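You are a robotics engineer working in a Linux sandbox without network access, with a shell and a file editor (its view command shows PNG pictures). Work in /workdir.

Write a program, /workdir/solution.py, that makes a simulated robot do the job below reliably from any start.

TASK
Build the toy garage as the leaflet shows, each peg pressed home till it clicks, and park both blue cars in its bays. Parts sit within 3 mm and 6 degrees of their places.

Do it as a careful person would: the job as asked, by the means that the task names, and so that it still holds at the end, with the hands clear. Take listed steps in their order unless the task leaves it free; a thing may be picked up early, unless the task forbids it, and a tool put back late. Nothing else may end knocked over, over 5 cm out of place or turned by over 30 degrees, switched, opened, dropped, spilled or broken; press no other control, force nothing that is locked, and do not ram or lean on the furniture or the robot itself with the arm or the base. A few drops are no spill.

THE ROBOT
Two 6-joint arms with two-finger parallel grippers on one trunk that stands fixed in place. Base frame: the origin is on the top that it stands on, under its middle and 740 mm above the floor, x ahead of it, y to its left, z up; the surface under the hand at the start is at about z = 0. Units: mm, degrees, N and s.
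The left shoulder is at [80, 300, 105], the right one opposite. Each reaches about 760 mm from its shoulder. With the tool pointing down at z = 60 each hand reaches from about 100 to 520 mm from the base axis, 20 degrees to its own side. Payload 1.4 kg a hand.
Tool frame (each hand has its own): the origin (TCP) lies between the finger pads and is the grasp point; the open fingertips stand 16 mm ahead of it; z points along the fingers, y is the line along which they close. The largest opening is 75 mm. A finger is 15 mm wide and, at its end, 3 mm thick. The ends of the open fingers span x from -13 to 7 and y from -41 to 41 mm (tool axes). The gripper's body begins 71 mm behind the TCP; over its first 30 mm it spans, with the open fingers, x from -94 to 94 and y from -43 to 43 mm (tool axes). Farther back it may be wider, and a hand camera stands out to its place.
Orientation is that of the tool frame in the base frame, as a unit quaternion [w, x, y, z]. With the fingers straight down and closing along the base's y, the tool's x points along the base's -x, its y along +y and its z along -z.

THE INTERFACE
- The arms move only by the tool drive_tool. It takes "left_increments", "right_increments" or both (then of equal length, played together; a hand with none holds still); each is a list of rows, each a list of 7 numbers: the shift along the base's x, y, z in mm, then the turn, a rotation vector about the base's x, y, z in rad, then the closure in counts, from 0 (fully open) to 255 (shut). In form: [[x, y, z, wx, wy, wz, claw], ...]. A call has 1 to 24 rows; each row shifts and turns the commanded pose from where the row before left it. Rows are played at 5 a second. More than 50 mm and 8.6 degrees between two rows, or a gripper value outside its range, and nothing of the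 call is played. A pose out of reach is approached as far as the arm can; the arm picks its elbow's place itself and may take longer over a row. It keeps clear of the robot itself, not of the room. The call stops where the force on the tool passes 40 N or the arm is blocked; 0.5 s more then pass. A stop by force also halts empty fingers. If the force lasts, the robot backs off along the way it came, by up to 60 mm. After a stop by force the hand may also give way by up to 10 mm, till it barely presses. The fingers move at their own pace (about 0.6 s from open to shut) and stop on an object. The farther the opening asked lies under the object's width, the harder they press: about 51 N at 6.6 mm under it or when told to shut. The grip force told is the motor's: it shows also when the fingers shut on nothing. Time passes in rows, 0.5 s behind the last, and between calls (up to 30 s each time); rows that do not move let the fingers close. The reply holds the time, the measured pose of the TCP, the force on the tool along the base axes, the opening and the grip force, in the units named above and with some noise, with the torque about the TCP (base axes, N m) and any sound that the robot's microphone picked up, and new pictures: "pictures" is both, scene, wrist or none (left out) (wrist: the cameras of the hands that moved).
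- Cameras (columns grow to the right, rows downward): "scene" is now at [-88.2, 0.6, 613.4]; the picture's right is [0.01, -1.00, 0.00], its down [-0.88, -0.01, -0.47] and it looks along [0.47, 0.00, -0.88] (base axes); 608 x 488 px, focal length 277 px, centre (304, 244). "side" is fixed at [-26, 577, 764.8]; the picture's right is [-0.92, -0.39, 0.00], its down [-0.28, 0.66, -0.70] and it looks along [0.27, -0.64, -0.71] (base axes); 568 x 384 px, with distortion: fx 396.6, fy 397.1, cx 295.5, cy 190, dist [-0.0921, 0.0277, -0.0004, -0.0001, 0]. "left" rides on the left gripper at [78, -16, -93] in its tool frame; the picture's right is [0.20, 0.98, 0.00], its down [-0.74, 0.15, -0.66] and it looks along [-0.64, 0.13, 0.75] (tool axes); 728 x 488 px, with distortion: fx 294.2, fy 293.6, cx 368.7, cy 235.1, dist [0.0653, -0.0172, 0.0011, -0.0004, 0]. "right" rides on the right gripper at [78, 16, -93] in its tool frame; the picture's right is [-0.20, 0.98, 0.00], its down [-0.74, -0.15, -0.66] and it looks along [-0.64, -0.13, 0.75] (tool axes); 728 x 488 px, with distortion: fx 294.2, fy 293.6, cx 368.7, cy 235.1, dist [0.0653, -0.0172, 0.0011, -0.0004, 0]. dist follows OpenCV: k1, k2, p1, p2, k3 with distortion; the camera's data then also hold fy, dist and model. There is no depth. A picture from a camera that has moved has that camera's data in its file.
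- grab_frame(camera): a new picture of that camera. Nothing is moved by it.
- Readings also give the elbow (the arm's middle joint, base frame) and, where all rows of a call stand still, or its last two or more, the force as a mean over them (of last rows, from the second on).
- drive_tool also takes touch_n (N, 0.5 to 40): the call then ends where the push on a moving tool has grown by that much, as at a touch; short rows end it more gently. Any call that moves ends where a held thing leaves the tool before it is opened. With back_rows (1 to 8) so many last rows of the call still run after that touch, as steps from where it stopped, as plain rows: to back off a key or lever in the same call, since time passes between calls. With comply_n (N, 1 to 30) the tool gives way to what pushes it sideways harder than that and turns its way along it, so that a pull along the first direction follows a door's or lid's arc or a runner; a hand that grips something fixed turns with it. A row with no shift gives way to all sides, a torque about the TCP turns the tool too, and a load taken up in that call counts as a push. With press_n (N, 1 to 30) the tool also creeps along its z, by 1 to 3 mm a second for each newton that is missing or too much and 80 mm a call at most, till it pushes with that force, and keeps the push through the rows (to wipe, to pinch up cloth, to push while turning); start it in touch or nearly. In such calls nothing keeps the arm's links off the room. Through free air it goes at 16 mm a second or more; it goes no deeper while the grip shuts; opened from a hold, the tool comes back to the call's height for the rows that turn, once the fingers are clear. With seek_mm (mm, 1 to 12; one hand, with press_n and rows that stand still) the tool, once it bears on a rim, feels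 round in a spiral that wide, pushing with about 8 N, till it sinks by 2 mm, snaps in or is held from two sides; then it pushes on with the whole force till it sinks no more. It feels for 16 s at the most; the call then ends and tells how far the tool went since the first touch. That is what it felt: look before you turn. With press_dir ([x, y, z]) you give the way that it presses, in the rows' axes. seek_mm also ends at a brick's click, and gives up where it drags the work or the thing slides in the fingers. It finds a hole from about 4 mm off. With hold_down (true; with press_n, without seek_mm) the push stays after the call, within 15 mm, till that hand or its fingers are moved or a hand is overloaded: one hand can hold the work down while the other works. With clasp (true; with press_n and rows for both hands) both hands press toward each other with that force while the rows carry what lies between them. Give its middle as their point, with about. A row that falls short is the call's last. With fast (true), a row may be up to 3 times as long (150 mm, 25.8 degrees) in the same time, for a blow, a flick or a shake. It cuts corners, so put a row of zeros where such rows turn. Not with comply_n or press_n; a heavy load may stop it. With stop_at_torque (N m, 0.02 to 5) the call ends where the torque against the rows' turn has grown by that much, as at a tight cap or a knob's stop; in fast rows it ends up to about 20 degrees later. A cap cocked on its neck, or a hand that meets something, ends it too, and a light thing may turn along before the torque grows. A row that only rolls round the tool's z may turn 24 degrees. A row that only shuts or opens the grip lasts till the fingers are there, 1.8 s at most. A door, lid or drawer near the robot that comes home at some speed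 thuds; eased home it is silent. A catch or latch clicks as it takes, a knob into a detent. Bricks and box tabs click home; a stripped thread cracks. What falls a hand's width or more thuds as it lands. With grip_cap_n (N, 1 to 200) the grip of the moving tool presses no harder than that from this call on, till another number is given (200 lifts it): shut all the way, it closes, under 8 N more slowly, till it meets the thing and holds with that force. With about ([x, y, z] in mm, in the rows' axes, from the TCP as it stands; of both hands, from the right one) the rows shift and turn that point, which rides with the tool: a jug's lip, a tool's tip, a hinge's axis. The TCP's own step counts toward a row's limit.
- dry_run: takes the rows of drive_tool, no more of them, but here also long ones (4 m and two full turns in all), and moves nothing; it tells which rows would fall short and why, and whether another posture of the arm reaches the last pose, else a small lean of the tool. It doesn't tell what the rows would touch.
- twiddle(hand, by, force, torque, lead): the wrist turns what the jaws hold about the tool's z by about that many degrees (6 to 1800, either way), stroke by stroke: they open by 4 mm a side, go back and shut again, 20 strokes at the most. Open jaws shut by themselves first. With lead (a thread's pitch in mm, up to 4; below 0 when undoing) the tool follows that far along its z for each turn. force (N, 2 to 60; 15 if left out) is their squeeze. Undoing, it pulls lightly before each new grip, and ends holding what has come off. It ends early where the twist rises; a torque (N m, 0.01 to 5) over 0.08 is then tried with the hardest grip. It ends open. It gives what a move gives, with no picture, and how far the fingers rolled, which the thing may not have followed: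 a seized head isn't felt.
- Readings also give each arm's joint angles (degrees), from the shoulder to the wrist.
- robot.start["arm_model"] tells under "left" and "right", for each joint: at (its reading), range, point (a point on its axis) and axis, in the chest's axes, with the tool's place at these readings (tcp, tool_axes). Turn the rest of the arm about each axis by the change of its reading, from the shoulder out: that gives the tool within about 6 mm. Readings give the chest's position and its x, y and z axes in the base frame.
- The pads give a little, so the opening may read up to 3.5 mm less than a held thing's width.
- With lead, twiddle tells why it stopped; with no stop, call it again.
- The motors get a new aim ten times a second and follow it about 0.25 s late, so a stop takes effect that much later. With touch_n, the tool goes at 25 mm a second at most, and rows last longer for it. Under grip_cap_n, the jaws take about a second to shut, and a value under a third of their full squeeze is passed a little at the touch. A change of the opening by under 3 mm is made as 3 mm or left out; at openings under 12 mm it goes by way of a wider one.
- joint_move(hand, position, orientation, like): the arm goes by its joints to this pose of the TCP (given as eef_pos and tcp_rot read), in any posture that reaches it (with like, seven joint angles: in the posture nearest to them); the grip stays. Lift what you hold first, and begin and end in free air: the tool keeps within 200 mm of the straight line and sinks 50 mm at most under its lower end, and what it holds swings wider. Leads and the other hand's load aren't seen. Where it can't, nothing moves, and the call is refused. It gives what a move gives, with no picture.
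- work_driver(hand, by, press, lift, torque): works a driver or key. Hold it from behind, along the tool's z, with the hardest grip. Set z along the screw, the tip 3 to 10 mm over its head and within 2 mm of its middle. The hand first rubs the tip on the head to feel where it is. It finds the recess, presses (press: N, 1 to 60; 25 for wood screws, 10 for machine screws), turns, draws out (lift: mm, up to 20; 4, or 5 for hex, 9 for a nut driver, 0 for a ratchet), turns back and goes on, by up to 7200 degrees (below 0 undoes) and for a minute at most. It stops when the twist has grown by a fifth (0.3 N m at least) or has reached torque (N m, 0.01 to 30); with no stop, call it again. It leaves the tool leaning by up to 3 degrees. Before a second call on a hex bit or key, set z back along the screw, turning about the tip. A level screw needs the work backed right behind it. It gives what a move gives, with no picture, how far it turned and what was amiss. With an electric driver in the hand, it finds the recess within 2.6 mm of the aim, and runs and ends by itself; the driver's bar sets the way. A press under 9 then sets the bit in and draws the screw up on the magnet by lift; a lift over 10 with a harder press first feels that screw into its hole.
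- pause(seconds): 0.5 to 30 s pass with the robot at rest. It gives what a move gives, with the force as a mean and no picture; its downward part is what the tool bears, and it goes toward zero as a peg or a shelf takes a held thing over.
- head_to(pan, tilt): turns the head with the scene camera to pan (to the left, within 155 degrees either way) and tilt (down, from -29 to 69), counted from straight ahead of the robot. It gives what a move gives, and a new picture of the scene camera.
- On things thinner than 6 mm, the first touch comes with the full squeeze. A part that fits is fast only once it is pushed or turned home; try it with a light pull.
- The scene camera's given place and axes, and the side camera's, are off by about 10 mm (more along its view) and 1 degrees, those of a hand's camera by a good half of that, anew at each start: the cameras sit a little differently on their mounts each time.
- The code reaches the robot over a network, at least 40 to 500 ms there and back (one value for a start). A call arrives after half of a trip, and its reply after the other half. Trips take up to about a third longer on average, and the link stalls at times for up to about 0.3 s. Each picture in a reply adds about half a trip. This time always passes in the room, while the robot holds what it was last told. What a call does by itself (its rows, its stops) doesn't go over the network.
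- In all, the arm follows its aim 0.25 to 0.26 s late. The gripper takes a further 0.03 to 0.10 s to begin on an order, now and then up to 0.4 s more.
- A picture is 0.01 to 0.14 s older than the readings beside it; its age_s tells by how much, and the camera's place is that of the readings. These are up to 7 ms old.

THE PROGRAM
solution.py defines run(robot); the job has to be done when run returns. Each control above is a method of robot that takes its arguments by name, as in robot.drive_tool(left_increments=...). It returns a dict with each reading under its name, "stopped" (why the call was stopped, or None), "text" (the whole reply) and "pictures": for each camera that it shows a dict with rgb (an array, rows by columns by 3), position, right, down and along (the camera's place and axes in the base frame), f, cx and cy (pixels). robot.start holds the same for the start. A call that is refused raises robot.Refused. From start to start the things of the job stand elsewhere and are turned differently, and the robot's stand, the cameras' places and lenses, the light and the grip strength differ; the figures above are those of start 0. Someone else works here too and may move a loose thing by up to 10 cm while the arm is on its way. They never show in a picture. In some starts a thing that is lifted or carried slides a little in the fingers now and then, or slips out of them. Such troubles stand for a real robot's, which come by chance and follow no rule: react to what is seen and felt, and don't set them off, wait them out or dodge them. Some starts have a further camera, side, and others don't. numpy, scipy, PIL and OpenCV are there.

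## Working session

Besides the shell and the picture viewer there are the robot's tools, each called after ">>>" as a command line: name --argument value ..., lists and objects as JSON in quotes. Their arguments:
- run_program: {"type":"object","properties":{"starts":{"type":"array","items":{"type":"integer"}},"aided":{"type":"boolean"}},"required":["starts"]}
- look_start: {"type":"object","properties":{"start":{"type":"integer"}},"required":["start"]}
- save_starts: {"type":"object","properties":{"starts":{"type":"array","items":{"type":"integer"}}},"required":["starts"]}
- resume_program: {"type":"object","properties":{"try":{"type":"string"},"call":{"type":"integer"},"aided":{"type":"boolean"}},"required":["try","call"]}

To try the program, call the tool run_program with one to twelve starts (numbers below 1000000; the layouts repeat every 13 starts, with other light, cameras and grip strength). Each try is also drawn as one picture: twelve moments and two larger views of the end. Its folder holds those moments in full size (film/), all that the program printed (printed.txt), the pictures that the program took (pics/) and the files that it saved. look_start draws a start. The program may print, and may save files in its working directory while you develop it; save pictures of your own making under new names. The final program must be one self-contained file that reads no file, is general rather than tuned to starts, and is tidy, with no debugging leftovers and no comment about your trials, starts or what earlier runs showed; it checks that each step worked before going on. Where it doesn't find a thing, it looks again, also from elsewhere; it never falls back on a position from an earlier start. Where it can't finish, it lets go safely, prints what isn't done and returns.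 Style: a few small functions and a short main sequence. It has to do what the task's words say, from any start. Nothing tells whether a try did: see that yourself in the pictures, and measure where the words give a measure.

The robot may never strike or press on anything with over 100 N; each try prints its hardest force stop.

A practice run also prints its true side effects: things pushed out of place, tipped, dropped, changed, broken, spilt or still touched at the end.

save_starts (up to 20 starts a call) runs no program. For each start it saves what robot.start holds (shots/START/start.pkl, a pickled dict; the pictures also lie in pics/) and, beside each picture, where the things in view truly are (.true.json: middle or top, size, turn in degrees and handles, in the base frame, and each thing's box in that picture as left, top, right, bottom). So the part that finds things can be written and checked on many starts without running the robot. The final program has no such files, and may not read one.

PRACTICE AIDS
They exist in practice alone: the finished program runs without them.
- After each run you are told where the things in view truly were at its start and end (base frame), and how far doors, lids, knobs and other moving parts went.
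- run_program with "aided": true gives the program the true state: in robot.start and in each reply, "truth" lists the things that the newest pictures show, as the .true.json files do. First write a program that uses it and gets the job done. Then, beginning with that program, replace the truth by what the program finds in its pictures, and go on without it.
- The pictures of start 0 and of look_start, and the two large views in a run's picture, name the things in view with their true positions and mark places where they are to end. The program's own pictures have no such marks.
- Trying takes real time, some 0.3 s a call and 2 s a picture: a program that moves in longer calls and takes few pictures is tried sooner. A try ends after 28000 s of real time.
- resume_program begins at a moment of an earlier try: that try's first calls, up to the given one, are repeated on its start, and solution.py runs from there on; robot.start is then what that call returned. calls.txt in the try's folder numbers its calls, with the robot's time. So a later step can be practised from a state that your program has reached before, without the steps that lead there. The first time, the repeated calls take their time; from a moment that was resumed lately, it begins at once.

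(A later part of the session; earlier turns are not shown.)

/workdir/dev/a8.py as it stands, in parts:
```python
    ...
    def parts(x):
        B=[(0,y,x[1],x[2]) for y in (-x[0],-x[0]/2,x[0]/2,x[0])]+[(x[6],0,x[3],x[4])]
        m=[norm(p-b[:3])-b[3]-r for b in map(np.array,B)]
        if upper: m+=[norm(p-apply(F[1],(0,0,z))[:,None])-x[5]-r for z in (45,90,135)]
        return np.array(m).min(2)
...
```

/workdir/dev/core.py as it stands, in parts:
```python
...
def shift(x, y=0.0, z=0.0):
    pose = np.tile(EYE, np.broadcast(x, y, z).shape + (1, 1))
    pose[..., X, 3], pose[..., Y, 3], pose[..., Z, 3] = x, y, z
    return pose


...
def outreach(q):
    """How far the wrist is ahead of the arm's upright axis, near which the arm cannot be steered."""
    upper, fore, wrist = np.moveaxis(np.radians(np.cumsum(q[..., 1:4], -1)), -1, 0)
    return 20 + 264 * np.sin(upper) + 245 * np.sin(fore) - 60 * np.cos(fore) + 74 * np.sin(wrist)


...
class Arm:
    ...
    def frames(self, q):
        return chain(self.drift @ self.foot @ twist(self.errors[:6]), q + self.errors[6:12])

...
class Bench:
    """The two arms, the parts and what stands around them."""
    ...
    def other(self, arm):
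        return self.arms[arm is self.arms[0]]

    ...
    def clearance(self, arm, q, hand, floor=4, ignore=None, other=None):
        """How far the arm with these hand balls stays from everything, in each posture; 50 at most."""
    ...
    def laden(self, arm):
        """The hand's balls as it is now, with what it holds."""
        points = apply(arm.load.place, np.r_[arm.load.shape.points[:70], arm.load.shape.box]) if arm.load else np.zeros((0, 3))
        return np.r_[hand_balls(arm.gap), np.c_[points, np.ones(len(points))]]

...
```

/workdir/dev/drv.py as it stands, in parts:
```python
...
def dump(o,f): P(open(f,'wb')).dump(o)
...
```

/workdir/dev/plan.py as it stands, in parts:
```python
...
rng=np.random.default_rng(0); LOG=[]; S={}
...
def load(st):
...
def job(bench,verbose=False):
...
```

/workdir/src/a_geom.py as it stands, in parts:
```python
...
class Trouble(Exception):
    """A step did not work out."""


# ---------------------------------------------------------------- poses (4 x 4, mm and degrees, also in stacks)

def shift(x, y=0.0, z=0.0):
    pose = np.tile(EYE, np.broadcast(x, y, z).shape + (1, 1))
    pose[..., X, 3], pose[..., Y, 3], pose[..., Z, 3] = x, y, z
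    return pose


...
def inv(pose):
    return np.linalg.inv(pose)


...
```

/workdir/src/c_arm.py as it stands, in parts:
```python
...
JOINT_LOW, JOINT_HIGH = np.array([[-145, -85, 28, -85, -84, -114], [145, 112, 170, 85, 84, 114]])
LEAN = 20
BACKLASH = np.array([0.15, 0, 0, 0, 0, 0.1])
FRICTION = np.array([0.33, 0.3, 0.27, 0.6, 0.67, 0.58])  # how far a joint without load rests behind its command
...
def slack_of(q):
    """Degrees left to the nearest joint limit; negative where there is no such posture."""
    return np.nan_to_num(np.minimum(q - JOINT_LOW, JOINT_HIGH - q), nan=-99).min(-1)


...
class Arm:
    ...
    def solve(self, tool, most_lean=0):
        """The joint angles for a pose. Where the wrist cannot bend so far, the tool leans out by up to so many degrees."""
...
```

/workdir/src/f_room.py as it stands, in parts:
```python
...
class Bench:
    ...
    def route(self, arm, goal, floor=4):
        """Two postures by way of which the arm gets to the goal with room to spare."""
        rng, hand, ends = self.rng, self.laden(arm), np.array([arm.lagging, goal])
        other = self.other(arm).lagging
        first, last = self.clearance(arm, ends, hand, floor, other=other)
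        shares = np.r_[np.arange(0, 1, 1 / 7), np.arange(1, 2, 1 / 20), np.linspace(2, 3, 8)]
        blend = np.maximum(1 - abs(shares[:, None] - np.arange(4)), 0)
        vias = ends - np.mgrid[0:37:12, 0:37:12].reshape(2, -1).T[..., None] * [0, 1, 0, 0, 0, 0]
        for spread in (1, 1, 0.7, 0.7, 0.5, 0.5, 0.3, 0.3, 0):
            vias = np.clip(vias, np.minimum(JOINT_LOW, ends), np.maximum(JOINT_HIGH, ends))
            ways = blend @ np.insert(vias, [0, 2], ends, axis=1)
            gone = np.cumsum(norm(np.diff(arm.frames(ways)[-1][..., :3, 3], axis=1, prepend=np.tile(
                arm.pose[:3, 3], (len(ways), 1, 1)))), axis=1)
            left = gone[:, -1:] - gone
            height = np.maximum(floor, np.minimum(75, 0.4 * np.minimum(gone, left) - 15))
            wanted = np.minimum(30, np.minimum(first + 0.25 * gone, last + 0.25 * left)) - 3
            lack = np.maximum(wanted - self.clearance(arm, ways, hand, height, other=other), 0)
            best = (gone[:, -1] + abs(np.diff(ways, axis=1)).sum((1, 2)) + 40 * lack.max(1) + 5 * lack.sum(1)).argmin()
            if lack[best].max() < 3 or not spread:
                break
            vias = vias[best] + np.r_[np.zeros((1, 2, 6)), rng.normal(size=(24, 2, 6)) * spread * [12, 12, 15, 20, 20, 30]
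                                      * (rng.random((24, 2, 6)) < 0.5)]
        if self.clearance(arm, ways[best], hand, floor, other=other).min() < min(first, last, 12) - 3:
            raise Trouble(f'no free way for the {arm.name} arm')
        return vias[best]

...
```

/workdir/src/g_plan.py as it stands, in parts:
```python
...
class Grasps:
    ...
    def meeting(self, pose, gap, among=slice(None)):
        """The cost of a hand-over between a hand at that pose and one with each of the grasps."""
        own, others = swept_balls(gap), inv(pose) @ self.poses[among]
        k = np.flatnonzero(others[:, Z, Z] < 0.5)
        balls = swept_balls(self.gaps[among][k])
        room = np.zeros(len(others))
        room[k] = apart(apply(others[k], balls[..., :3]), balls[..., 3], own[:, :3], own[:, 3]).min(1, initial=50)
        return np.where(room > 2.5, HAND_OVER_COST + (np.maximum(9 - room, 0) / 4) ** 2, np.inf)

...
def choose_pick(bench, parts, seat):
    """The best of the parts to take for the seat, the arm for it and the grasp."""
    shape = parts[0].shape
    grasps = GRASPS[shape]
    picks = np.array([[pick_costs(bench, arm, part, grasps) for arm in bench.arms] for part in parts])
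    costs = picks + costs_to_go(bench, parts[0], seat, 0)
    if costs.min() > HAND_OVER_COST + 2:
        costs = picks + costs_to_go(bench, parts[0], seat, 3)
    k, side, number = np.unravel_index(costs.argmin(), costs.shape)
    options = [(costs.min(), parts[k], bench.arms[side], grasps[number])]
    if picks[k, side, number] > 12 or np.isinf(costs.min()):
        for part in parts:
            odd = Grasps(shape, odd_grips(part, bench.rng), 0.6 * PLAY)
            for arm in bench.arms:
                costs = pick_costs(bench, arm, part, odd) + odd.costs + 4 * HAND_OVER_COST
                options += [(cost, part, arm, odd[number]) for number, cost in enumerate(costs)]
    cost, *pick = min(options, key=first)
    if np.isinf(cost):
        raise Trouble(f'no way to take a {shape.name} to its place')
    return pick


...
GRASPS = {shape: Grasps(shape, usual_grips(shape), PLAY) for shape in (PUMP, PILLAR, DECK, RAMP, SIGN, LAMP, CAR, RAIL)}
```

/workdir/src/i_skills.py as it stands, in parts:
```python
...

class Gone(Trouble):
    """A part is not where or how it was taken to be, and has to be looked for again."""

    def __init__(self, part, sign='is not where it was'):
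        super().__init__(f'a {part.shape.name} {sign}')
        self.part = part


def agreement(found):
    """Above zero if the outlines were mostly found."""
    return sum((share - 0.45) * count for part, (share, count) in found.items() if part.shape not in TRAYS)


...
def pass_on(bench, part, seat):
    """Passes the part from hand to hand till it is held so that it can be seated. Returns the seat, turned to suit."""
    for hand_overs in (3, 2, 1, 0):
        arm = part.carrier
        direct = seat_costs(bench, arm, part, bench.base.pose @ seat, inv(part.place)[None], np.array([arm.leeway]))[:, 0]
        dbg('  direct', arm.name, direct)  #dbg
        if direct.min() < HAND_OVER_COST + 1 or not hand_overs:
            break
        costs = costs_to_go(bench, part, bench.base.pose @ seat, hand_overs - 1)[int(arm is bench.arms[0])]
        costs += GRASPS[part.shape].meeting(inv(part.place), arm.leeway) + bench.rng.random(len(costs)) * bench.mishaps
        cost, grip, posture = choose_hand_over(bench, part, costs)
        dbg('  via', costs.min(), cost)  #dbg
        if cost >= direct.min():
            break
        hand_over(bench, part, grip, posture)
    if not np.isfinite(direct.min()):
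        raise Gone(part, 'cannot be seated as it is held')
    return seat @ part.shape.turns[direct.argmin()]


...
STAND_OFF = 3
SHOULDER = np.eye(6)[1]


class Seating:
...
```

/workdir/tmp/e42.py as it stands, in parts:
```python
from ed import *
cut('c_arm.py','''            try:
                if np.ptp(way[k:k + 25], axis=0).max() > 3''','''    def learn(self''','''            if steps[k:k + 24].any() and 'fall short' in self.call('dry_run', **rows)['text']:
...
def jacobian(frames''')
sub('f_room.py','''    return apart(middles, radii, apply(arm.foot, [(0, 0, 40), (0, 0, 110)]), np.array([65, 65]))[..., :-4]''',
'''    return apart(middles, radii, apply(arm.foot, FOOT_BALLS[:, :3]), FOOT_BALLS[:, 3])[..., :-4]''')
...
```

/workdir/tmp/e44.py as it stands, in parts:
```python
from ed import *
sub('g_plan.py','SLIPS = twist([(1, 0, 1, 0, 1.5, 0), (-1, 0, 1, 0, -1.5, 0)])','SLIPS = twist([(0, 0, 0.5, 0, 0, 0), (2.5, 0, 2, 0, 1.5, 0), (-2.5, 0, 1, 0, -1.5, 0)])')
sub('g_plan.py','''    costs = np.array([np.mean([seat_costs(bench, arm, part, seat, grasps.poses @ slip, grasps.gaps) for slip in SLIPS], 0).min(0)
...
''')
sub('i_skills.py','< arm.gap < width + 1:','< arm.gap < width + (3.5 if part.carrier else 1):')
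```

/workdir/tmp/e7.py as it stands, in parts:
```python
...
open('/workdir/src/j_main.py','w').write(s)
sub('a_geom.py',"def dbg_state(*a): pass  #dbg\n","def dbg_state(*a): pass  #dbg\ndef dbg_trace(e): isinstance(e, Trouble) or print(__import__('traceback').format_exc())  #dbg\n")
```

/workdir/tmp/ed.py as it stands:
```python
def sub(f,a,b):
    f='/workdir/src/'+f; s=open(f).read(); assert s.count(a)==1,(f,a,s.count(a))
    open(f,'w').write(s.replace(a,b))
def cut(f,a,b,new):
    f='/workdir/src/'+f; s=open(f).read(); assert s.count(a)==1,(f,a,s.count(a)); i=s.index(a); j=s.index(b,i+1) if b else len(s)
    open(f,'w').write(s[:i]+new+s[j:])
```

View /workdir/tmp/m.png

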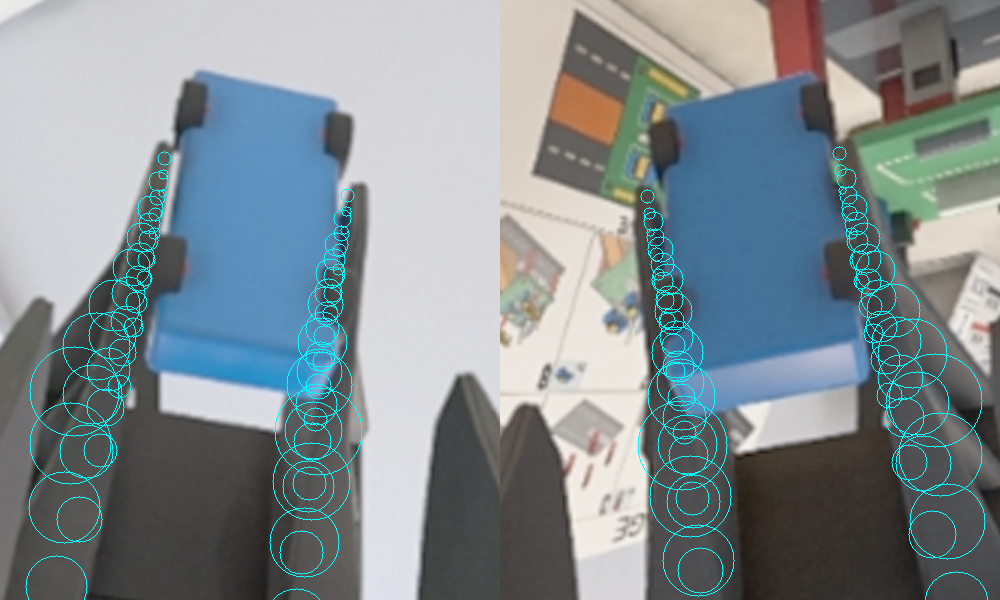

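```bash
cd /workdir/tmp && cat > e45.py <<'EOF'
from ed import *
sub('g_plan.py','HAND_OVER_COST + (np.maximum(9 - room, 0) / 4) ** 2','HAND_OVER_COST + (np.maximum(10.5 - room, 0) / 2.7) ** 2')
sub('i_skills.py','''        costs += GRASPS[part.shape].meeting(inv(part.place), arm.leeway) + bench.rng.random(len(costs)) * bench.mishaps
''','''        costs += GRASPS[part.shape].meeting(inv(part.place), arm.leeway) * (1 + bench.rng.random(len(costs)) * bench.mishaps)
''')
sub('g_plan.py','''        raise Trouble(f'no way to take a {shape.name} to its place')''','''        raise Gone(parts[0], 'cannot be taken as it is seen to lie')''')
cut('i_skills.py','class Gone(Trouble):','def agreement','')
sub('a_geom.py','''    """A step did not work out."""
''','''    """A step did not work out."""


class Gone(Trouble):
    """A part is not where or how it was taken to be, and has to be looked for again."""

    def __init__(self, part, sign='is not where it was'):
        super().__init__(f'a {part.shape.name} {sign}')
        self.part = part
''')
EOF
python e45.py; cd ..; python build.py; cd dev; rm ../tmp/pairs.pkl; python plan.py 0 > ../tmp/p0.txt 2>&1; (python plan.py 1 2 3 4 5 6 >> ../tmp/p0.txt 2>&1 & python plan.py 7 8 9 10 11 12 > ../tmp/p1.txt 2>&1; wait); cat ../tmp/p0.txt ../tmp/p1.txt | sed 's/(w[^)]*)//g' | cut -c1-260; cp full.py ../solution.py
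```

```text
0 base [257.  -7.] 45.0 pum:1r pumH:2l pil:1r pil:1r pil:2r pil:1r dec:0l ram:1l sig:1r lam:1r lam:1r car:3r car:2r rai:2r raiH:3l 40
1 base [328. 211.] -162.0 pumH:1l pumH:2l pil:5l pil:3l pilHH:1l pilHH:1l dec:0l ram:1l sig:10l lam:4l lam:5l car:0l car:0l raiH:2l raiH:2l 50
2 base [391. 197.] -98.0 pumH:1l pumH:1l pil:2l pil:3l pil:2l pilHH:1l dec:0l ramHH:2l sig:6l lam:3l lam:3l car:3l car:4l raiH:5l raiH:1l 49
3 base [321. 208.] -16.0 pumH:0l pumHHH:0l pil:1l pilHH:1l pilHH:1l pil:6r dec:10l ramHH:1l sigHH:1l lam:3l lam:4l car:2l car:3l raiH:1l raiH:1l 59
4 base [305. 200.] -89.0 pumH:0l pumHH:1l pil:2l pil:1l pil:4l pilHH:0l dec:0l ramHH:1l sigHHH:1l lam:2l lam:3l car:2l car:4r raiH:2l raiH:1l 53
5 base [308. 198.] -177.0 pumH:1l pumH:2l pil:3l pil:3l pil:5r pil:3l decH:1r ram:1l sig:7l lam:2l lam:3l carHH:3l carHHH:2l rai:2l rai:2l 50
6 base [290. 268.] -95.0 pum:1l pumH:1l pil:1l pil:1l pil:1l pilHH:0l dec:0l ramHHH:2l !no free way for the right arm sig:1l lam:1l lam:1l car:3l car:3l raiH:1l raiH:1l 47
7 base [246. 129.] -178.0 pumH:1l pumH:1l pil:5l pil:3l pil:2r pilHH:1l dec:0l ram:1l sigHH:2l lam:3l lam:3l car:3r car:2r rai:3r raiH:2l 52
8 base [287. 233.] 161.0 pumH:1l pumHH:1l pil:2l pilHH:1l pil:2l pilHH:1l dec:0l ramHH:4l sig:6l lam:3l lam:2l car:1l carH:6l raiH:1l raiH:1l 52
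9 base [220. -87.] -166.0 pum:1r pumH:2l pil:1r pil:2r pil:1r pil:1r dec:1l ram:2l sig:2r lam:2r lam:3r car:2r carH:4l raiHH:1r raiH:3l 46
10 base [333. 193.] 86.0 pumH:1l pumH:2l pil:2l pil:5r pil:2l pil:2r dec:0l ram:1l sig:4r lam:3l lam:4r car:2l carHH:3l raiH:3l raiH:1l 50
11 base [ 271. -195.] 82.0 pumHH:0r pumHH:0r pil:1r pil:1r pil:1r pilHH:1r decHH:1l ramH:0r sig:1r lam:2r lam:1r car:3r car:3r raiHH:1r raiHH:1r 56
12 base [ 306. -194.] -149.0 pumHH:1r pumHH:1r pil:2r pil:1r pil:1r pil:1r dec:0r ram:2r sig:1r lam:3r lam:2r car:2r car:1r rai:2r raiHH:2r 47
```

```bash
cd /workdir/dev; sed -n 111,118p drv.py; cat > b6.py <<'EOF'
from plan import *
np.set_printoptions(precision=1,suppress=True,linewidth=200)
route=Bench.route
def r2(b,arm,goal,floor=4):
    try: return route(b,arm,goal,floor)
    except Trouble:
        o=b.other(arm); print('from',arm.lagging,'to',goal,'other',o.lagging,floor,bool(arm.load),bool(o.load)); way=np.linspace(arm.lagging,goal,21)
        print(b.clearance(arm,way,b.laden(arm),floor,other=o.lagging),outreach(way),arm.frames(goal)[-1][:3]); dump((b,arm.name,goal,floor),'../tmp/route.pkl'); sys.exit()
Bench.route=r2
for s in range(3):
    b=load(int(sys.argv[1])); b.rng=np.random.default_rng(s); print(job(b))
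EOF
python b6.py 6 | cut -c1-400
```

```text
def limiter(bench,arm,q,hand,floor,ignore):
    "which obstacle and ball limit the clearance"
    q=np.reshape(q,(-1,6)); m,r=body_balls(arm,q,hand); out={}
    out['floor']=(m[...,2]-r-floor)[:,:-4]; out['room']=bench.room.distance(m)-r; out['column']=off_column(arm,m,r)
    mate=bench.other(arm); b,s=body_balls(mate,mate.parked,hand_balls(mate.gap)); out['mate']=apart(m,r,b,s)
    for i,p in enumerate(bench.parts):
        if p is not ignore: out[f'{p.shape.name}{i}']=p.shape.solids.distance(apply(inv(p.pose),m))-r
    return ' '.join(f'{k}:{v.min():.1f}@{np.unravel_index(v.argmin(),v.shape)[1]}' for k,v in sorted(out.items(),key=lambda kv:kv[1].min())[:3])
from [  0. -35. 100.  55.   0.   0.] to [ 22.1  -7.  142.  -22.9  40.   70.9] other [-50.3  -1.4 102.4  43.8   5.3 -45.5] 4 False True
[45.6 45.  43.  41.2 39.6 38.3 37.2 36.3 35.7 35.3 35.1 35.2 35.5 36.1 36.9 38.  39.3 23.2  9.3  7.5 13.5] [129.4 144.2 158.4 171.9 184.6 196.5 207.6 217.9 227.3 235.9 243.6 250.4 256.3 261.4 265.5 268.8 271.1 272.6 273.3 273.1 272.1] [[ -0.9   0.1   0.4 336.5]
 [  0.4   0.3   0.9 -32.4]
 [ -0.    0.9  -0.3 156.1]]
```

```bash
cd /workdir/tmp && cat > e46.py <<'EOF'
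from ed import *
sub('f_room.py','''        vias = ends - np.mgrid[0:37:12, 0:37:12].reshape(2, -1).T[..., None] * [0, 1, 0, 0, 0, 0]
''','''        drawn = arm.solve(arm.frames(ends)[-1] @ shift(0, 0, -50), LEAN)
        lifts = np.mgrid[0:37:12, 0:37:12].reshape(2, -1).T[..., None] * SHOULDER
        vias = np.r_[ends - lifts, np.where(slack_of(drawn)[:, None] > 0, drawn, ends) - lifts[[0, 1, 4, 5, 8, 9]]]
''')
sub('i_skills.py','SHOULDER = np.eye(6)[1]\n','')
sub('c_arm.py','LEAN = 20\n','SHOULDER = np.eye(6)[1]\nLEAN = 20\n')
EOF
python e46.py; cd ..; python build.py; cd dev; python b6.py 6 | sed 's/(w[^)]*)//g' | cut -c1-300
```

```text
pum:1l pumH:1l pil:1l pil:1l pil:1l pilHH:0l dec:0l ramHH:1l sig:1l lam:1l lam:1l car:3l car:3l raiH:1l raiH:1l
pum:1l pumH:1l pil:1l pil:1l pil:1l pilHH:0l dec:0l ramHH:1l sig:2l lam:2l lam:1l car:3l car:3l raiH:2l raiH:1l
pum:1l pumH:1l pil:1l pil:1l pil:1l pilHH:0l dec:0l ramHH:1l sig:2l lam:2l lam:1l car:3l car:3l raiH:3l raiH:1l
```

>>> run_program --starts '[74,75,76,77,78,79,80,81,82,86]' --aided true

```text
start 74: the program ran to its end; ended at 1566 s after 1243 calls; force stops 0; side effects: none; picture: runs/033_start74/film.png
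truly, at the start (base frame, mm): garage base middle [220.0, -85.0, 12.0], turned -166.0 degrees; parking deck middle [372.0, 169.0, 25.0], turned -93.0 degrees; mini coupe middle [234.0, -312.0, 17.0], turned -151.0 degrees; mini coupe middle [240.0, -455.0, 17.0], turned -90.0 degrees; fuel pump middle [400.0, -434.0, 27.0], turned -90.0 degrees; fuel pump middle [383.0, -481.0, 12.0], turned 35.0 degrees; pillar middle [465.0, -318.0, 45.0], turned -90.0 degrees; pillar middle [465.0, -376.0, 45.0], turned -90.0 degrees; pillar middle [465.0, -434.0, 45.0], turned -90.0 degrees; pillar middle [465.0, -492.0, 45.0], turned -90.0 degrees; garage ramp middle [227.0, 176.0, 45.0], turned -93.0 degrees; lamp post middle [400.0, -318.0, 38.0], turned -90.0 degrees; lamp post middle [400.0, -376.0, 38.0], turned -90.0 degrees; parking sign middle [330.0, -492.0, 36.0], turned -90.0 degrees; railing middle [320.0, -429.0, 9.0], turned -123.0 degrees; railing middle [126.0, -441.0, 5.0], turned 49.0 degrees
truly, at the end (base frame, mm): garage base middle [219.0, -83.0, 12.0], turned -166.0 degrees; parking deck middle [279.0, -69.0, 95.0], turned -166.0 degrees; mini coupe middle [287.0, -102.0, 103.0], turned -166.0 degrees; mini coupe middle [269.0, -36.0, 103.0], turned -167.0 degrees; fuel pump middle [302.0, -62.0, 37.0], turned 14.0 degrees; fuel pump middle [255.0, -74.0, 37.0], turned 14.0 degrees; pillar middle [203.0, -17.0, 55.0], turned -166.0 degrees; pillar middle [321.0, 13.0, 55.0], turned 14.0 degrees; pillar middle [236.0, -149.0, 55.0], turned 14.0 degrees; pillar middle [354.0, -119.0, 55.0], turned -166.0 degrees; garage ramp middle [145.0, -101.0, 55.0], turned -166.0 degrees; lamp post middle [349.0, -93.0, 124.0], turned 14.0 degrees; lamp post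 middle [329.0, -14.0, 124.0], turned 104.0 degrees; parking sign middle [339.0, -54.0, 122.0], turned 15.0 degrees; railing middle [296.0, -138.0, 102.0], turned 14.0 degrees; railing middle [261.0, 1.0, 102.0], turned -166.0 degrees

start 75: the program ran to its end; ended at 1506 s after 1281 calls; force stops 0; side effects: none; picture: runs/033_start75/film.png
truly, at the start (base frame, mm): garage base middle [333.0, 193.0, 12.0], turned 86.0 degrees; parking deck middle [380.0, 491.0, 25.0], turned -172.0 degrees; mini coupe middle [233.0, -36.0, 17.0], turned -136.0 degrees; mini coupe middle [68.0, -142.0, 13.0], turned 126.0 degrees; fuel pump middle [376.0, -143.0, 12.0], turned 85.0 degrees; fuel pump middle [414.0, -168.0, 12.0], turned -63.0 degrees; pillar middle [465.0, -18.0, 45.0], turned -90.0 degrees; pillar middle [465.0, -76.0, 45.0], turned -90.0 degrees; pillar middle [465.0, -134.0, 45.0], turned -90.0 degrees; pillar middle [465.0, -192.0, 45.0], turned -90.0 degrees; garage ramp middle [255.0, 489.0, 45.0], turned -90.0 degrees; lamp post middle [400.0, -18.0, 38.0], turned -90.0 degrees; lamp post middle [400.0, -76.0, 38.0], turned -90.0 degrees; parking sign middle [330.0, -192.0, 36.0], turned -90.0 degrees; railing middle [346.0, -15.0, 9.0], turned 157.0 degrees; railing middle [278.0, -121.0, 9.0], turned 143.0 degrees
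truly, at the end (base frame, mm): garage base middle [335.0, 188.0, 12.0], turned 86.0 degrees; parking deck middle [329.0, 127.0, 95.0], turned 86.0 degrees; mini coupe middle [363.0, 125.0, 103.0], turned 87.0 degrees; mini coupe middle [295.0, 130.0, 103.0], turned 86.0 degrees; fuel pump middle [332.0, 151.0, 37.0], turned 86.0 degrees; fuel pump middle [328.0, 103.0, 37.0], turned 86.0 degrees; pillar middle [402.0, 183.0, 55.0], turned 176.0 degrees; pillar middle [267.0, 194.0, 55.0], turned -95.0 degrees; pillar middle [393.0, 61.0, 55.0], turned -94.0 degrees; pillar middle [257.0, 72.0, 55.0], turned -5.0 degrees; garage ramp middle [341.0, 264.0, 55.0], turned 85.0 degrees; lamp post middle [284.0, 69.0, 124.0], turned -95.0 degrees; lamp post middle [365.0, 62.0, 124.0], turned -94.0 degrees; parking sign middle [324.0, 65.0, 122.0], turned -94.0 degrees; railing middle [257.0, 133.0, 102.0], turned -94.0 degrees; railing middle [401.0, 122.0, 102.0], turned 86.0 degrees

start 76: the program ran to its end; ended at 1782 s after 1505 calls; force stops 0; side effects: none; picture: runs/033_start76/film.png
truly, at the start (base frame, mm): garage base middle [265.0, -189.0, 12.0], turned 82.0 degrees; parking deck middle [400.0, 90.0, 25.0], turned -90.0 degrees; mini coupe middle [240.0, -450.0, 17.0], turned -90.0 degrees; mini coupe middle [46.0, -577.0, 13.0], turned -137.0 degrees; fuel pump middle [260.0, -362.0, 8.0], turned 91.0 degrees; fuel pump middle [362.0, -535.0, 12.0], turned 145.0 degrees; pillar middle [465.0, -418.0, 45.0], turned -90.0 degrees; pillar middle [465.0, -476.0, 45.0], turned -90.0 degrees; pillar middle [465.0, -534.0, 45.0], turned -90.0 degrees; pillar middle [465.0, -592.0, 45.0], turned -90.0 degrees; garage ramp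 middle [243.0, 96.0, 28.0], turned -89.0 degrees; lamp post middle [400.0, -418.0, 38.0], turned -90.0 degrees; lamp post middle [400.0, -476.0, 38.0], turned -90.0 degrees; parking sign middle [330.0, -592.0, 36.0], turned -90.0 degrees; railing middle [360.0, -440.0, 9.0], turned 100.0 degrees; railing middle [127.0, -459.0, 5.0], turned -47.0 degrees
truly, at the end (base frame, mm): garage base middle [263.0, -191.0, 12.0], turned 82.0 degrees; parking deck middle [254.0, -252.0, 95.0], turned 82.0 degrees; mini coupe middle [221.0, -247.0, 103.0], turned 83.0 degrees; mini coupe middle [288.0, -257.0, 103.0], turned 82.0 degrees; fuel pump middle [251.0, -275.0, 37.0], turned 82.0 degrees; fuel pump middle [258.0, -228.0, 37.0], turned -98.0 degrees; pillar middle [313.0, -321.0, 55.0], turned -99.0 degrees; pillar middle [330.0, -201.0, 55.0], turned -8.0 degrees; pillar middle [195.0, -182.0, 55.0], turned -98.0 degrees; pillar middle [178.0, -302.0, 55.0], turned -8.0 degrees; garage ramp middle [273.0, -115.0, 55.0], turned 82.0 degrees; lamp post middle [286.0, -319.0, 124.0], turned -98.0 degrees; lamp post middle [205.0, -308.0, 124.0], turned -98.0 degrees; parking sign middle [246.0, -313.0, 122.0], turned -97.0 degrees; railing middle [183.0, -242.0, 102.0], turned -98.0 degrees; railing middle [326.0, -262.0, 102.0], turned 82.0 degrees

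start 77: the program ran to its end; ended at 1433 s after 1229 calls; force stops 0; side effects: none; picture: runs/033_start77/film.png
truly, at the start (base frame, mm): garage base middle [308.0, -191.0, 12.0], turned -149.0 degrees; parking deck middle [400.0, 90.0, 25.0], turned -90.0 degrees; mini coupe middle [240.0, -450.0, 17.0], turned -90.0 degrees; mini coupe middle [70.0, -558.0, 13.0], turned 90.0 degrees; fuel pump middle [414.0, -522.0, 12.0], turned 8.0 degrees; fuel pump middle [351.0, -556.0, 12.0], turned 98.0 degrees; pillar middle [465.0, -418.0, 45.0], turned -90.0 degrees; pillar middle [465.0, -476.0, 45.0], turned -90.0 degrees; pillar middle [465.0, -534.0, 45.0], turned -90.0 degrees; pillar middle [465.0, -592.0, 45.0], turned -90.0 degrees; garage ramp middle [255.0, 89.0, 45.0], turned -90.0 degrees; lamp post middle [400.0, -418.0, 38.0], turned -90.0 degrees; lamp post middle [400.0, -476.0, 38.0], turned -90.0 degrees; parking sign middle [330.0, -592.0, 36.0], turned -90.0 degrees; railing middle [342.0, -470.0, 16.0], turned -90.0 degrees; railing middle [227.0, -518.0, 9.0], turned -70.0 degrees
truly, at the end (base frame, mm): garage base middle [307.0, -193.0, 12.0], turned -149.0 degrees; parking deck middle [359.0, -163.0, 95.0], turned -149.0 degrees; mini coupe middle [342.0, -135.0, 103.0], turned -149.0 degrees; mini coupe middle [377.0, -193.0, 103.0], turned -149.0 degrees; fuel pump middle [339.0, -174.0, 37.0], turned 32.0 degrees; fuel pump middle [380.0, -149.0, 37.0], turned -149.0 degrees; pillar middle [376.0, -72.0, 55.0], turned -149.0 degrees; pillar middle [447.0, -188.0, 55.0], turned 121.0 degrees; pillar middle [342.0, -251.0, 55.0], turned -149.0 degrees; pillar middle [272.0, -135.0, 55.0], turned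 31.0 degrees; garage ramp middle [242.0, -233.0, 55.0], turned -149.0 degrees; lamp post middle [391.0, -96.0, 124.0], turned -59.0 degrees; lamp post middle [433.0, -166.0, 124.0], turned -149.0 degrees; parking sign middle [412.0, -131.0, 122.0], turned -149.0 degrees; railing middle [396.0, -224.0, 102.0], turned 32.0 degrees; railing middle [322.0, -101.0, 102.0], turned 31.0 degrees

start 78: the program ran to its end; ended at 1002 s after 701 calls; force stops 0; side effects: none; picture: runs/033_start78/film.png
truly, at the start (base frame, mm): garage base middle [253.0, -2.0, 12.0], turned 46.0 degrees; parking deck middle [399.0, 291.0, 25.0], turned -90.0 degrees; mini coupe middle [240.0, -250.0, 17.0], turned -90.0 degrees; mini coupe middle [242.0, -386.0, 17.0], turned -132.0 degrees; fuel pump middle [361.0, -336.0, 12.0], turned -78.0 degrees; fuel pump middle [400.0, -392.0, 27.0], turned -90.0 degrees; pillar middle [465.0, -218.0, 45.0], turned -90.0 degrees; pillar middle [465.0, -276.0, 45.0], turned -90.0 degrees; pillar middle [465.0, -334.0, 45.0], turned -90.0 degrees; pillar middle [465.0, -392.0, 45.0], turned -90.0 degrees; garage ramp middle [254.0, 289.0, 45.0], turned -90.0 degrees; lamp post middle [400.0, -218.0, 38.0], turned -90.0 degrees; lamp post middle [400.0, -276.0, 38.0], turned -90.0 degrees; parking sign middle [330.0, -392.0, 36.0], turned -90.0 degrees; railing middle [328.0, -234.0, 9.0], turned 103.0 degrees; railing middle [294.0, -270.0, 16.0], turned -90.0 degrees
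truly, at the end (base frame, mm): garage base middle [248.0, -430.0, 37.0], turned 121.0 degrees; parking deck middle [399.0, 291.0, 25.0], turned -90.0 degrees; mini coupe middle [240.0, -250.0, 17.0], turned -90.0 degrees; mini coupe middle [242.0, -385.0, 17.0], turned -132.0 degrees; fuel pump middle [293.0, -506.0, 46.0], turned -59.0 degrees; fuel pump middle [269.0, -465.0, 54.0], turned -59.0 degrees; pillar middle [372.0, -505.0, 58.0], turned -149.0 degrees; pillar middle [310.0, -402.0, 79.0], turned -148.0 degrees; pillar middle [516.0, -331.0, 18.0], turned -72.0 degrees; pillar middle [464.0, -391.0, 45.0], turned -91.0 degrees; garage ramp middle [254.0, 289.0, 45.0], turned -90.0 degrees; lamp post middle [444.0, -214.0, 11.0], turned -45.0 degrees; lamp post middle [440.0, -308.0, 11.0], turned 92.0 degrees; parking sign middle [329.0, -354.0, 9.0], turned 91.0 degrees; railing middle [328.0, -234.0, 9.0], turned 102.0 degrees; railing middle [294.0, -270.0, 16.0], turned -90.0 degrees

start 79: the program ran to its end; ended at 1586 s after 1395 calls; force stops 0; side effects: none; picture: runs/033_start79/film.png
truly, at the start (base frame, mm): garage base middle [321.0, 208.0, 12.0], turned -162.0 degrees; parking deck middle [386.0, 450.0, 25.0], turned -177.0 degrees; mini coupe middle [240.0, -50.0, 17.0], turned -90.0 degrees; mini coupe middle [142.0, -171.0, 13.0], turned 89.0 degrees; fuel pump middle [389.0, -128.0, 12.0], turned 115.0 degrees; fuel pump middle [380.0, 33.0, 11.0], turned -90.0 degrees; pillar middle [465.0, -18.0, 45.0], turned -90.0 degrees; pillar middle [465.0, -76.0, 45.0], turned -90.0 degrees; pillar middle [465.0, -134.0, 45.0], turned -90.0 degrees; pillar middle [465.0, -192.0, 45.0], turned -90.0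 degrees; garage ramp middle [255.0, 489.0, 45.0], turned -90.0 degrees; lamp post middle [400.0, -18.0, 38.0], turned -90.0 degrees; lamp post middle [400.0, -76.0, 38.0], turned -90.0 degrees; parking sign middle [330.0, -192.0, 36.0], turned -90.0 degrees; railing middle [325.0, -41.0, 9.0], turned 12.0 degrees; railing middle [251.0, -164.0, 9.0], turned 155.0 degrees
truly, at the end (base frame, mm): garage base middle [320.0, 209.0, 12.0], turned -162.0 degrees; parking deck middle [378.0, 228.0, 95.0], turned -161.0 degrees; mini coupe middle [367.0, 260.0, 103.0], turned -162.0 degrees; mini coupe middle [388.0, 195.0, 103.0], turned -160.0 degrees; fuel pump middle [401.0, 235.0, 37.0], turned -161.0 degrees; fuel pump middle [355.0, 220.0, 37.0], turned 18.0 degrees; pillar middle [457.0, 182.0, 55.0], turned -161.0 degrees; pillar middle [415.0, 311.0, 55.0], turned -161.0 degrees; pillar middle [341.0, 144.0, 55.0], turned -162.0 degrees; pillar middle [299.0, 273.0, 55.0], turned 108.0 degrees; garage ramp middle [247.0, 185.0, 55.0], turned -162.0 degrees; lamp post middle [449.0, 209.0, 124.0], turned -72.0 degrees; lamp post middle [423.0, 287.0, 124.0], turned -71.0 degrees; parking sign middle [436.0, 248.0, 122.0], turned -162.0 degrees; railing middle [400.0, 160.0, 102.0], turned -162.0 degrees; railing middle [355.0, 296.0, 102.0], turned 18.0 degrees

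start 80: the program ran to its end; ended at 1749 s after 1300 calls; force stops 0; side effects: none; picture: runs/033_start80/film.png
truly, at the start (base frame, mm): garage base middle [393.0, 190.0, 12.0], turned -98.0 degrees; parking deck middle [400.0, 490.0, 25.0], turned -90.0 degrees; mini coupe middle [240.0, -50.0, 17.0], turned -90.0 degrees; mini coupe middle [263.0, -195.0, 17.0], turned -32.0 degrees; fuel pump middle [385.0, -121.0, 12.0], turned -178.0 degrees; fuel pump middle [412.0, -214.0, 13.0], turned 94.0 degrees; pillar middle [465.0, -18.0, 45.0], turned -90.0 degrees; pillar middle [465.0, -76.0, 45.0], turned -90.0 degrees; pillar middle [465.0, -134.0, 45.0], turned -90.0 degrees; pillar middle [465.0, -192.0, 45.0], turned -90.0 degrees; garage ramp middle [252.0, 516.0, 28.0], turned -77.0 degrees; lamp post middle [400.0, -18.0, 38.0], turned -90.0 degrees; lamp post middle [400.0, -76.0, 38.0], turned -90.0 degrees; parking sign middle [330.0, -192.0, 36.0], turned -90.0 degrees; railing middle [202.0, 40.0, 5.0], turned -1.0 degrees; railing middle [220.0, -126.0, 9.0], turned 100.0 degrees
truly, at the end (base frame, mm): garage base middle [392.0, 190.0, 12.0], turned -98.0 degrees; parking deck middle [400.0, 250.0, 95.0], turned -98.0 degrees; mini coupe middle [434.0, 245.0, 103.0], turned -98.0 degrees; mini coupe middle [367.0, 255.0, 103.0], turned -100.0 degrees; fuel pump middle [405.0, 274.0, 37.0], turned 82.0 degrees; fuel pump middle [398.0, 227.0, 37.0], turned -98.0 degrees; pillar middle [477.0, 301.0, 55.0], turned -8.0 degrees; pillar middle [460.0, 181.0, 55.0], turned -8.0 degrees; pillar middle [343.0, 321.0, 55.0], turned -8.0 degrees; pillar middle [325.0, 200.0, 55.0], turned -98.0 degrees; garage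 ramp middle [382.0, 115.0, 55.0], turned -98.0 degrees; lamp post middle [450.0, 306.0, 124.0], turned -9.0 degrees; lamp post middle [369.0, 317.0, 124.0], turned -8.0 degrees; parking sign middle [409.0, 311.0, 122.0], turned 82.0 degrees; railing middle [329.0, 260.0, 102.0], turned 82.0 degrees; railing middle [472.0, 240.0, 102.0], turned -98.0 degrees

start 81: the program ran to its end; ended at 2355 s after 1699 calls; force stops 0; side effects: none; picture: runs/033_start81/film.png
truly, at the start (base frame, mm): garage base middle [322.0, 212.0, 12.0], turned -16.0 degrees; parking deck middle [378.0, 489.0, 25.0], turned -90.0 degrees; mini coupe middle [221.0, -19.0, 17.0], turned -102.0 degrees; mini coupe middle [240.0, -155.0, 17.0], turned -90.0 degrees; fuel pump middle [391.0, -142.0, 12.0], turned -166.0 degrees; fuel pump middle [400.0, -192.0, 27.0], turned -90.0 degrees; pillar middle [465.0, -18.0, 45.0], turned -90.0 degrees; pillar middle [465.0, -76.0, 45.0], turned -90.0 degrees; pillar middle [465.0, -134.0, 45.0], turned -90.0 degrees; pillar middle [465.0, -192.0, 45.0], turned -90.0 degrees; garage ramp middle [233.0, 489.0, 45.0], turned -90.0 degrees; lamp post middle [400.0, -18.0, 38.0], turned -90.0 degrees; lamp post middle [400.0, -76.0, 38.0], turned -90.0 degrees; parking sign middle [330.0, -192.0, 36.0], turned -90.0 degrees; railing middle [330.0, -12.0, 9.0], turned 162.0 degrees; railing middle [295.0, -129.0, 9.0], turned 93.0 degrees
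truly, at the end (base frame, mm): garage base middle [316.0, 198.0, 12.0], turned -11.0 degrees; parking deck middle [372.0, -93.0, 23.0], turned 0.0 degrees; mini coupe middle [221.0, -19.0, 17.0], turned -102.0 degrees; mini coupe middle [240.0, -155.0, 17.0], turned -90.0 degrees; fuel pump middle [280.0, 205.0, 37.0], turned -11.0 degrees; fuel pump middle [233.0, 214.0, 37.0], turned -11.0 degrees; pillar middle [329.0, 265.0, 55.0], turned -11.0 degrees; pillar middle [303.0, 131.0, 55.0], turned -101.0 degrees; pillar middle [209.0, 288.0, 55.0], turned 170.0 degrees; pillar middle [183.0, 154.0, 55.0], turned -11.0 degrees; garage ramp middle [391.0, 184.0, 55.0], turned -10.0 degrees; lamp post middle [382.0, 57.0, 34.0], turned -158.0 degrees; lamp post middle [312.0, -52.0, 55.0], turned 0.0 degrees; parking sign middle [311.0, -93.0, 52.0], turned 179.0 degrees; railing middle [330.0, -12.0, 9.0], turned 162.0 degrees; railing middle [295.0, -129.0, 9.0], turned 93.0 degrees

start 82: the program ran to its end; ended at 602 s after 452 calls; force stops 6, the hardest at 53 N; side effects: none; picture: runs/033_start82/film.png
truly, at the start (base frame, mm): garage base middle [302.0, 201.0, 12.0], turned -90.0 degrees; parking deck middle [379.0, 479.0, 25.0], turned -90.0 degrees; mini coupe middle [240.0, -50.0, 17.0], turned -90.0 degrees; mini coupe middle [287.0, -126.0, 17.0], turned -93.0 degrees; fuel pump middle [363.0, -5.0, 12.0], turned 68.0 degrees; fuel pump middle [369.0, -116.0, 12.0], turned 88.0 degrees; pillar middle [465.0, -18.0, 45.0], turned -90.0 degrees; pillar middle [465.0, -76.0, 45.0], turned -90.0 degrees; pillar middle [465.0, -134.0, 45.0], turned -90.0 degrees; pillar middle [465.0, -192.0, 45.0], turned -90.0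 degrees; garage ramp middle [234.0, 479.0, 45.0], turned -90.0 degrees; lamp post middle [400.0, -18.0, 38.0], turned -90.0 degrees; lamp post middle [400.0, -76.0, 38.0], turned -90.0 degrees; parking sign middle [330.0, -192.0, 36.0], turned -90.0 degrees; railing middle [335.0, -96.0, 9.0], turned 85.0 degrees; railing middle [66.0, -144.0, 5.0], turned 70.0 degrees
truly, at the end (base frame, mm): garage base middle [302.0, 201.0, 12.0], turned -90.0 degrees; parking deck middle [379.0, 479.0, 25.0], turned -90.0 degrees; mini coupe middle [246.0, -28.0, 17.0], turned -110.0 degrees; mini coupe middle [261.0, -114.0, 17.0], turned -117.0 degrees; fuel pump middle [185.0, 165.0, 8.0], turned -120.0 degrees; fuel pump middle [302.0, 238.0, 37.0], turned 90.0 degrees; pillar middle [533.0, -89.0, 16.0], turned -86.0 degrees; pillar middle [503.0, -141.0, 16.0], turned -46.0 degrees; pillar middle [481.0, -196.0, 17.0], turned -52.0 degrees; pillar middle [471.0, -264.0, 9.0], turned 4.0 degrees; garage ramp middle [234.0, 479.0, 45.0], turned -90.0 degrees; lamp post middle [450.0, -62.0, 11.0], turned -98.0 degrees; lamp post middle [427.0, -105.0, 11.0], turned -72.0 degrees; parking sign middle [320.0, -202.0, 17.0], turned -104.0 degrees; railing middle [322.0, -108.0, 9.0], turned 63.0 degrees; railing middle [66.0, -144.0, 5.0], turned 70.0 degrees

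start 86: the program ran to its end; ended at 2110 s after 1547 calls; force stops 0; side effects: none; picture: runs/033_start86/film.png
truly, at the start (base frame, mm): garage base middle [297.0, 231.0, 12.0], turned 161.0 degrees; parking deck middle [400.0, 490.0, 25.0], turned -90.0 degrees; mini coupe middle [240.0, -50.0, 17.0], turned -90.0 degrees; mini coupe middle [240.0, -155.0, 17.0], turned -90.0 degrees; fuel pump middle [334.0, -131.0, 12.0], turned 97.0 degrees; fuel pump middle [424.0, 52.0, 8.0], turned -132.0 degrees; pillar middle [465.0, -18.0, 45.0], turned -90.0 degrees; pillar middle [465.0, -76.0, 45.0], turned -90.0 degrees; pillar middle [465.0, -134.0, 45.0], turned -90.0 degrees; pillar middle [465.0, -192.0, 45.0], turned -90.0 degrees; garage ramp middle [260.0, 473.0, 28.0], turned 74.0 degrees; lamp post middle [400.0, -18.0, 38.0], turned -90.0 degrees; lamp post middle [400.0, -76.0, 38.0], turned -90.0 degrees; parking sign middle [330.0, -192.0, 36.0], turned -90.0 degrees; railing middle [199.0, 54.0, 5.0], turned -1.0 degrees; railing middle [142.0, -156.0, 5.0], turned 138.0 degrees
truly, at the end (base frame, mm): garage base middle [296.0, 232.0, 12.0], turned 161.0 degrees; parking deck middle [305.0, -100.0, 36.0], turned 110.0 degrees; mini coupe middle [240.0, -50.0, 17.0], turned -90.0 degrees; mini coupe middle [240.0, -156.0, 17.0], turned -90.0 degrees; fuel pump middle [377.0, 205.0, 37.0], turned 162.0 degrees; fuel pump middle [331.0, 220.0, 37.0], turned -19.0 degrees; pillar middle [434.0, 257.0, 55.0], turned 71.0 degrees; pillar middle [390.0, 128.0, 55.0], turned -19.0 degrees; pillar middle [318.0, 296.0, 55.0], turned 70.0 degrees; pillar middle [274.0, 168.0, 55.0], turned -109.0 degrees; garage ramp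 middle [224.0, 257.0, 55.0], turned 161.0 degrees; lamp post middle [391.0, -54.0, 11.0], turned -110.0 degrees; lamp post middle [391.0, -116.0, 11.0], turned -119.0 degrees; parking sign middle [329.0, -158.0, 61.0], turned -69.0 degrees; railing middle [199.0, 54.0, 5.0], turned -1.0 degrees; railing middle [142.0, -156.0, 5.0], turned 138.0 degrees
```

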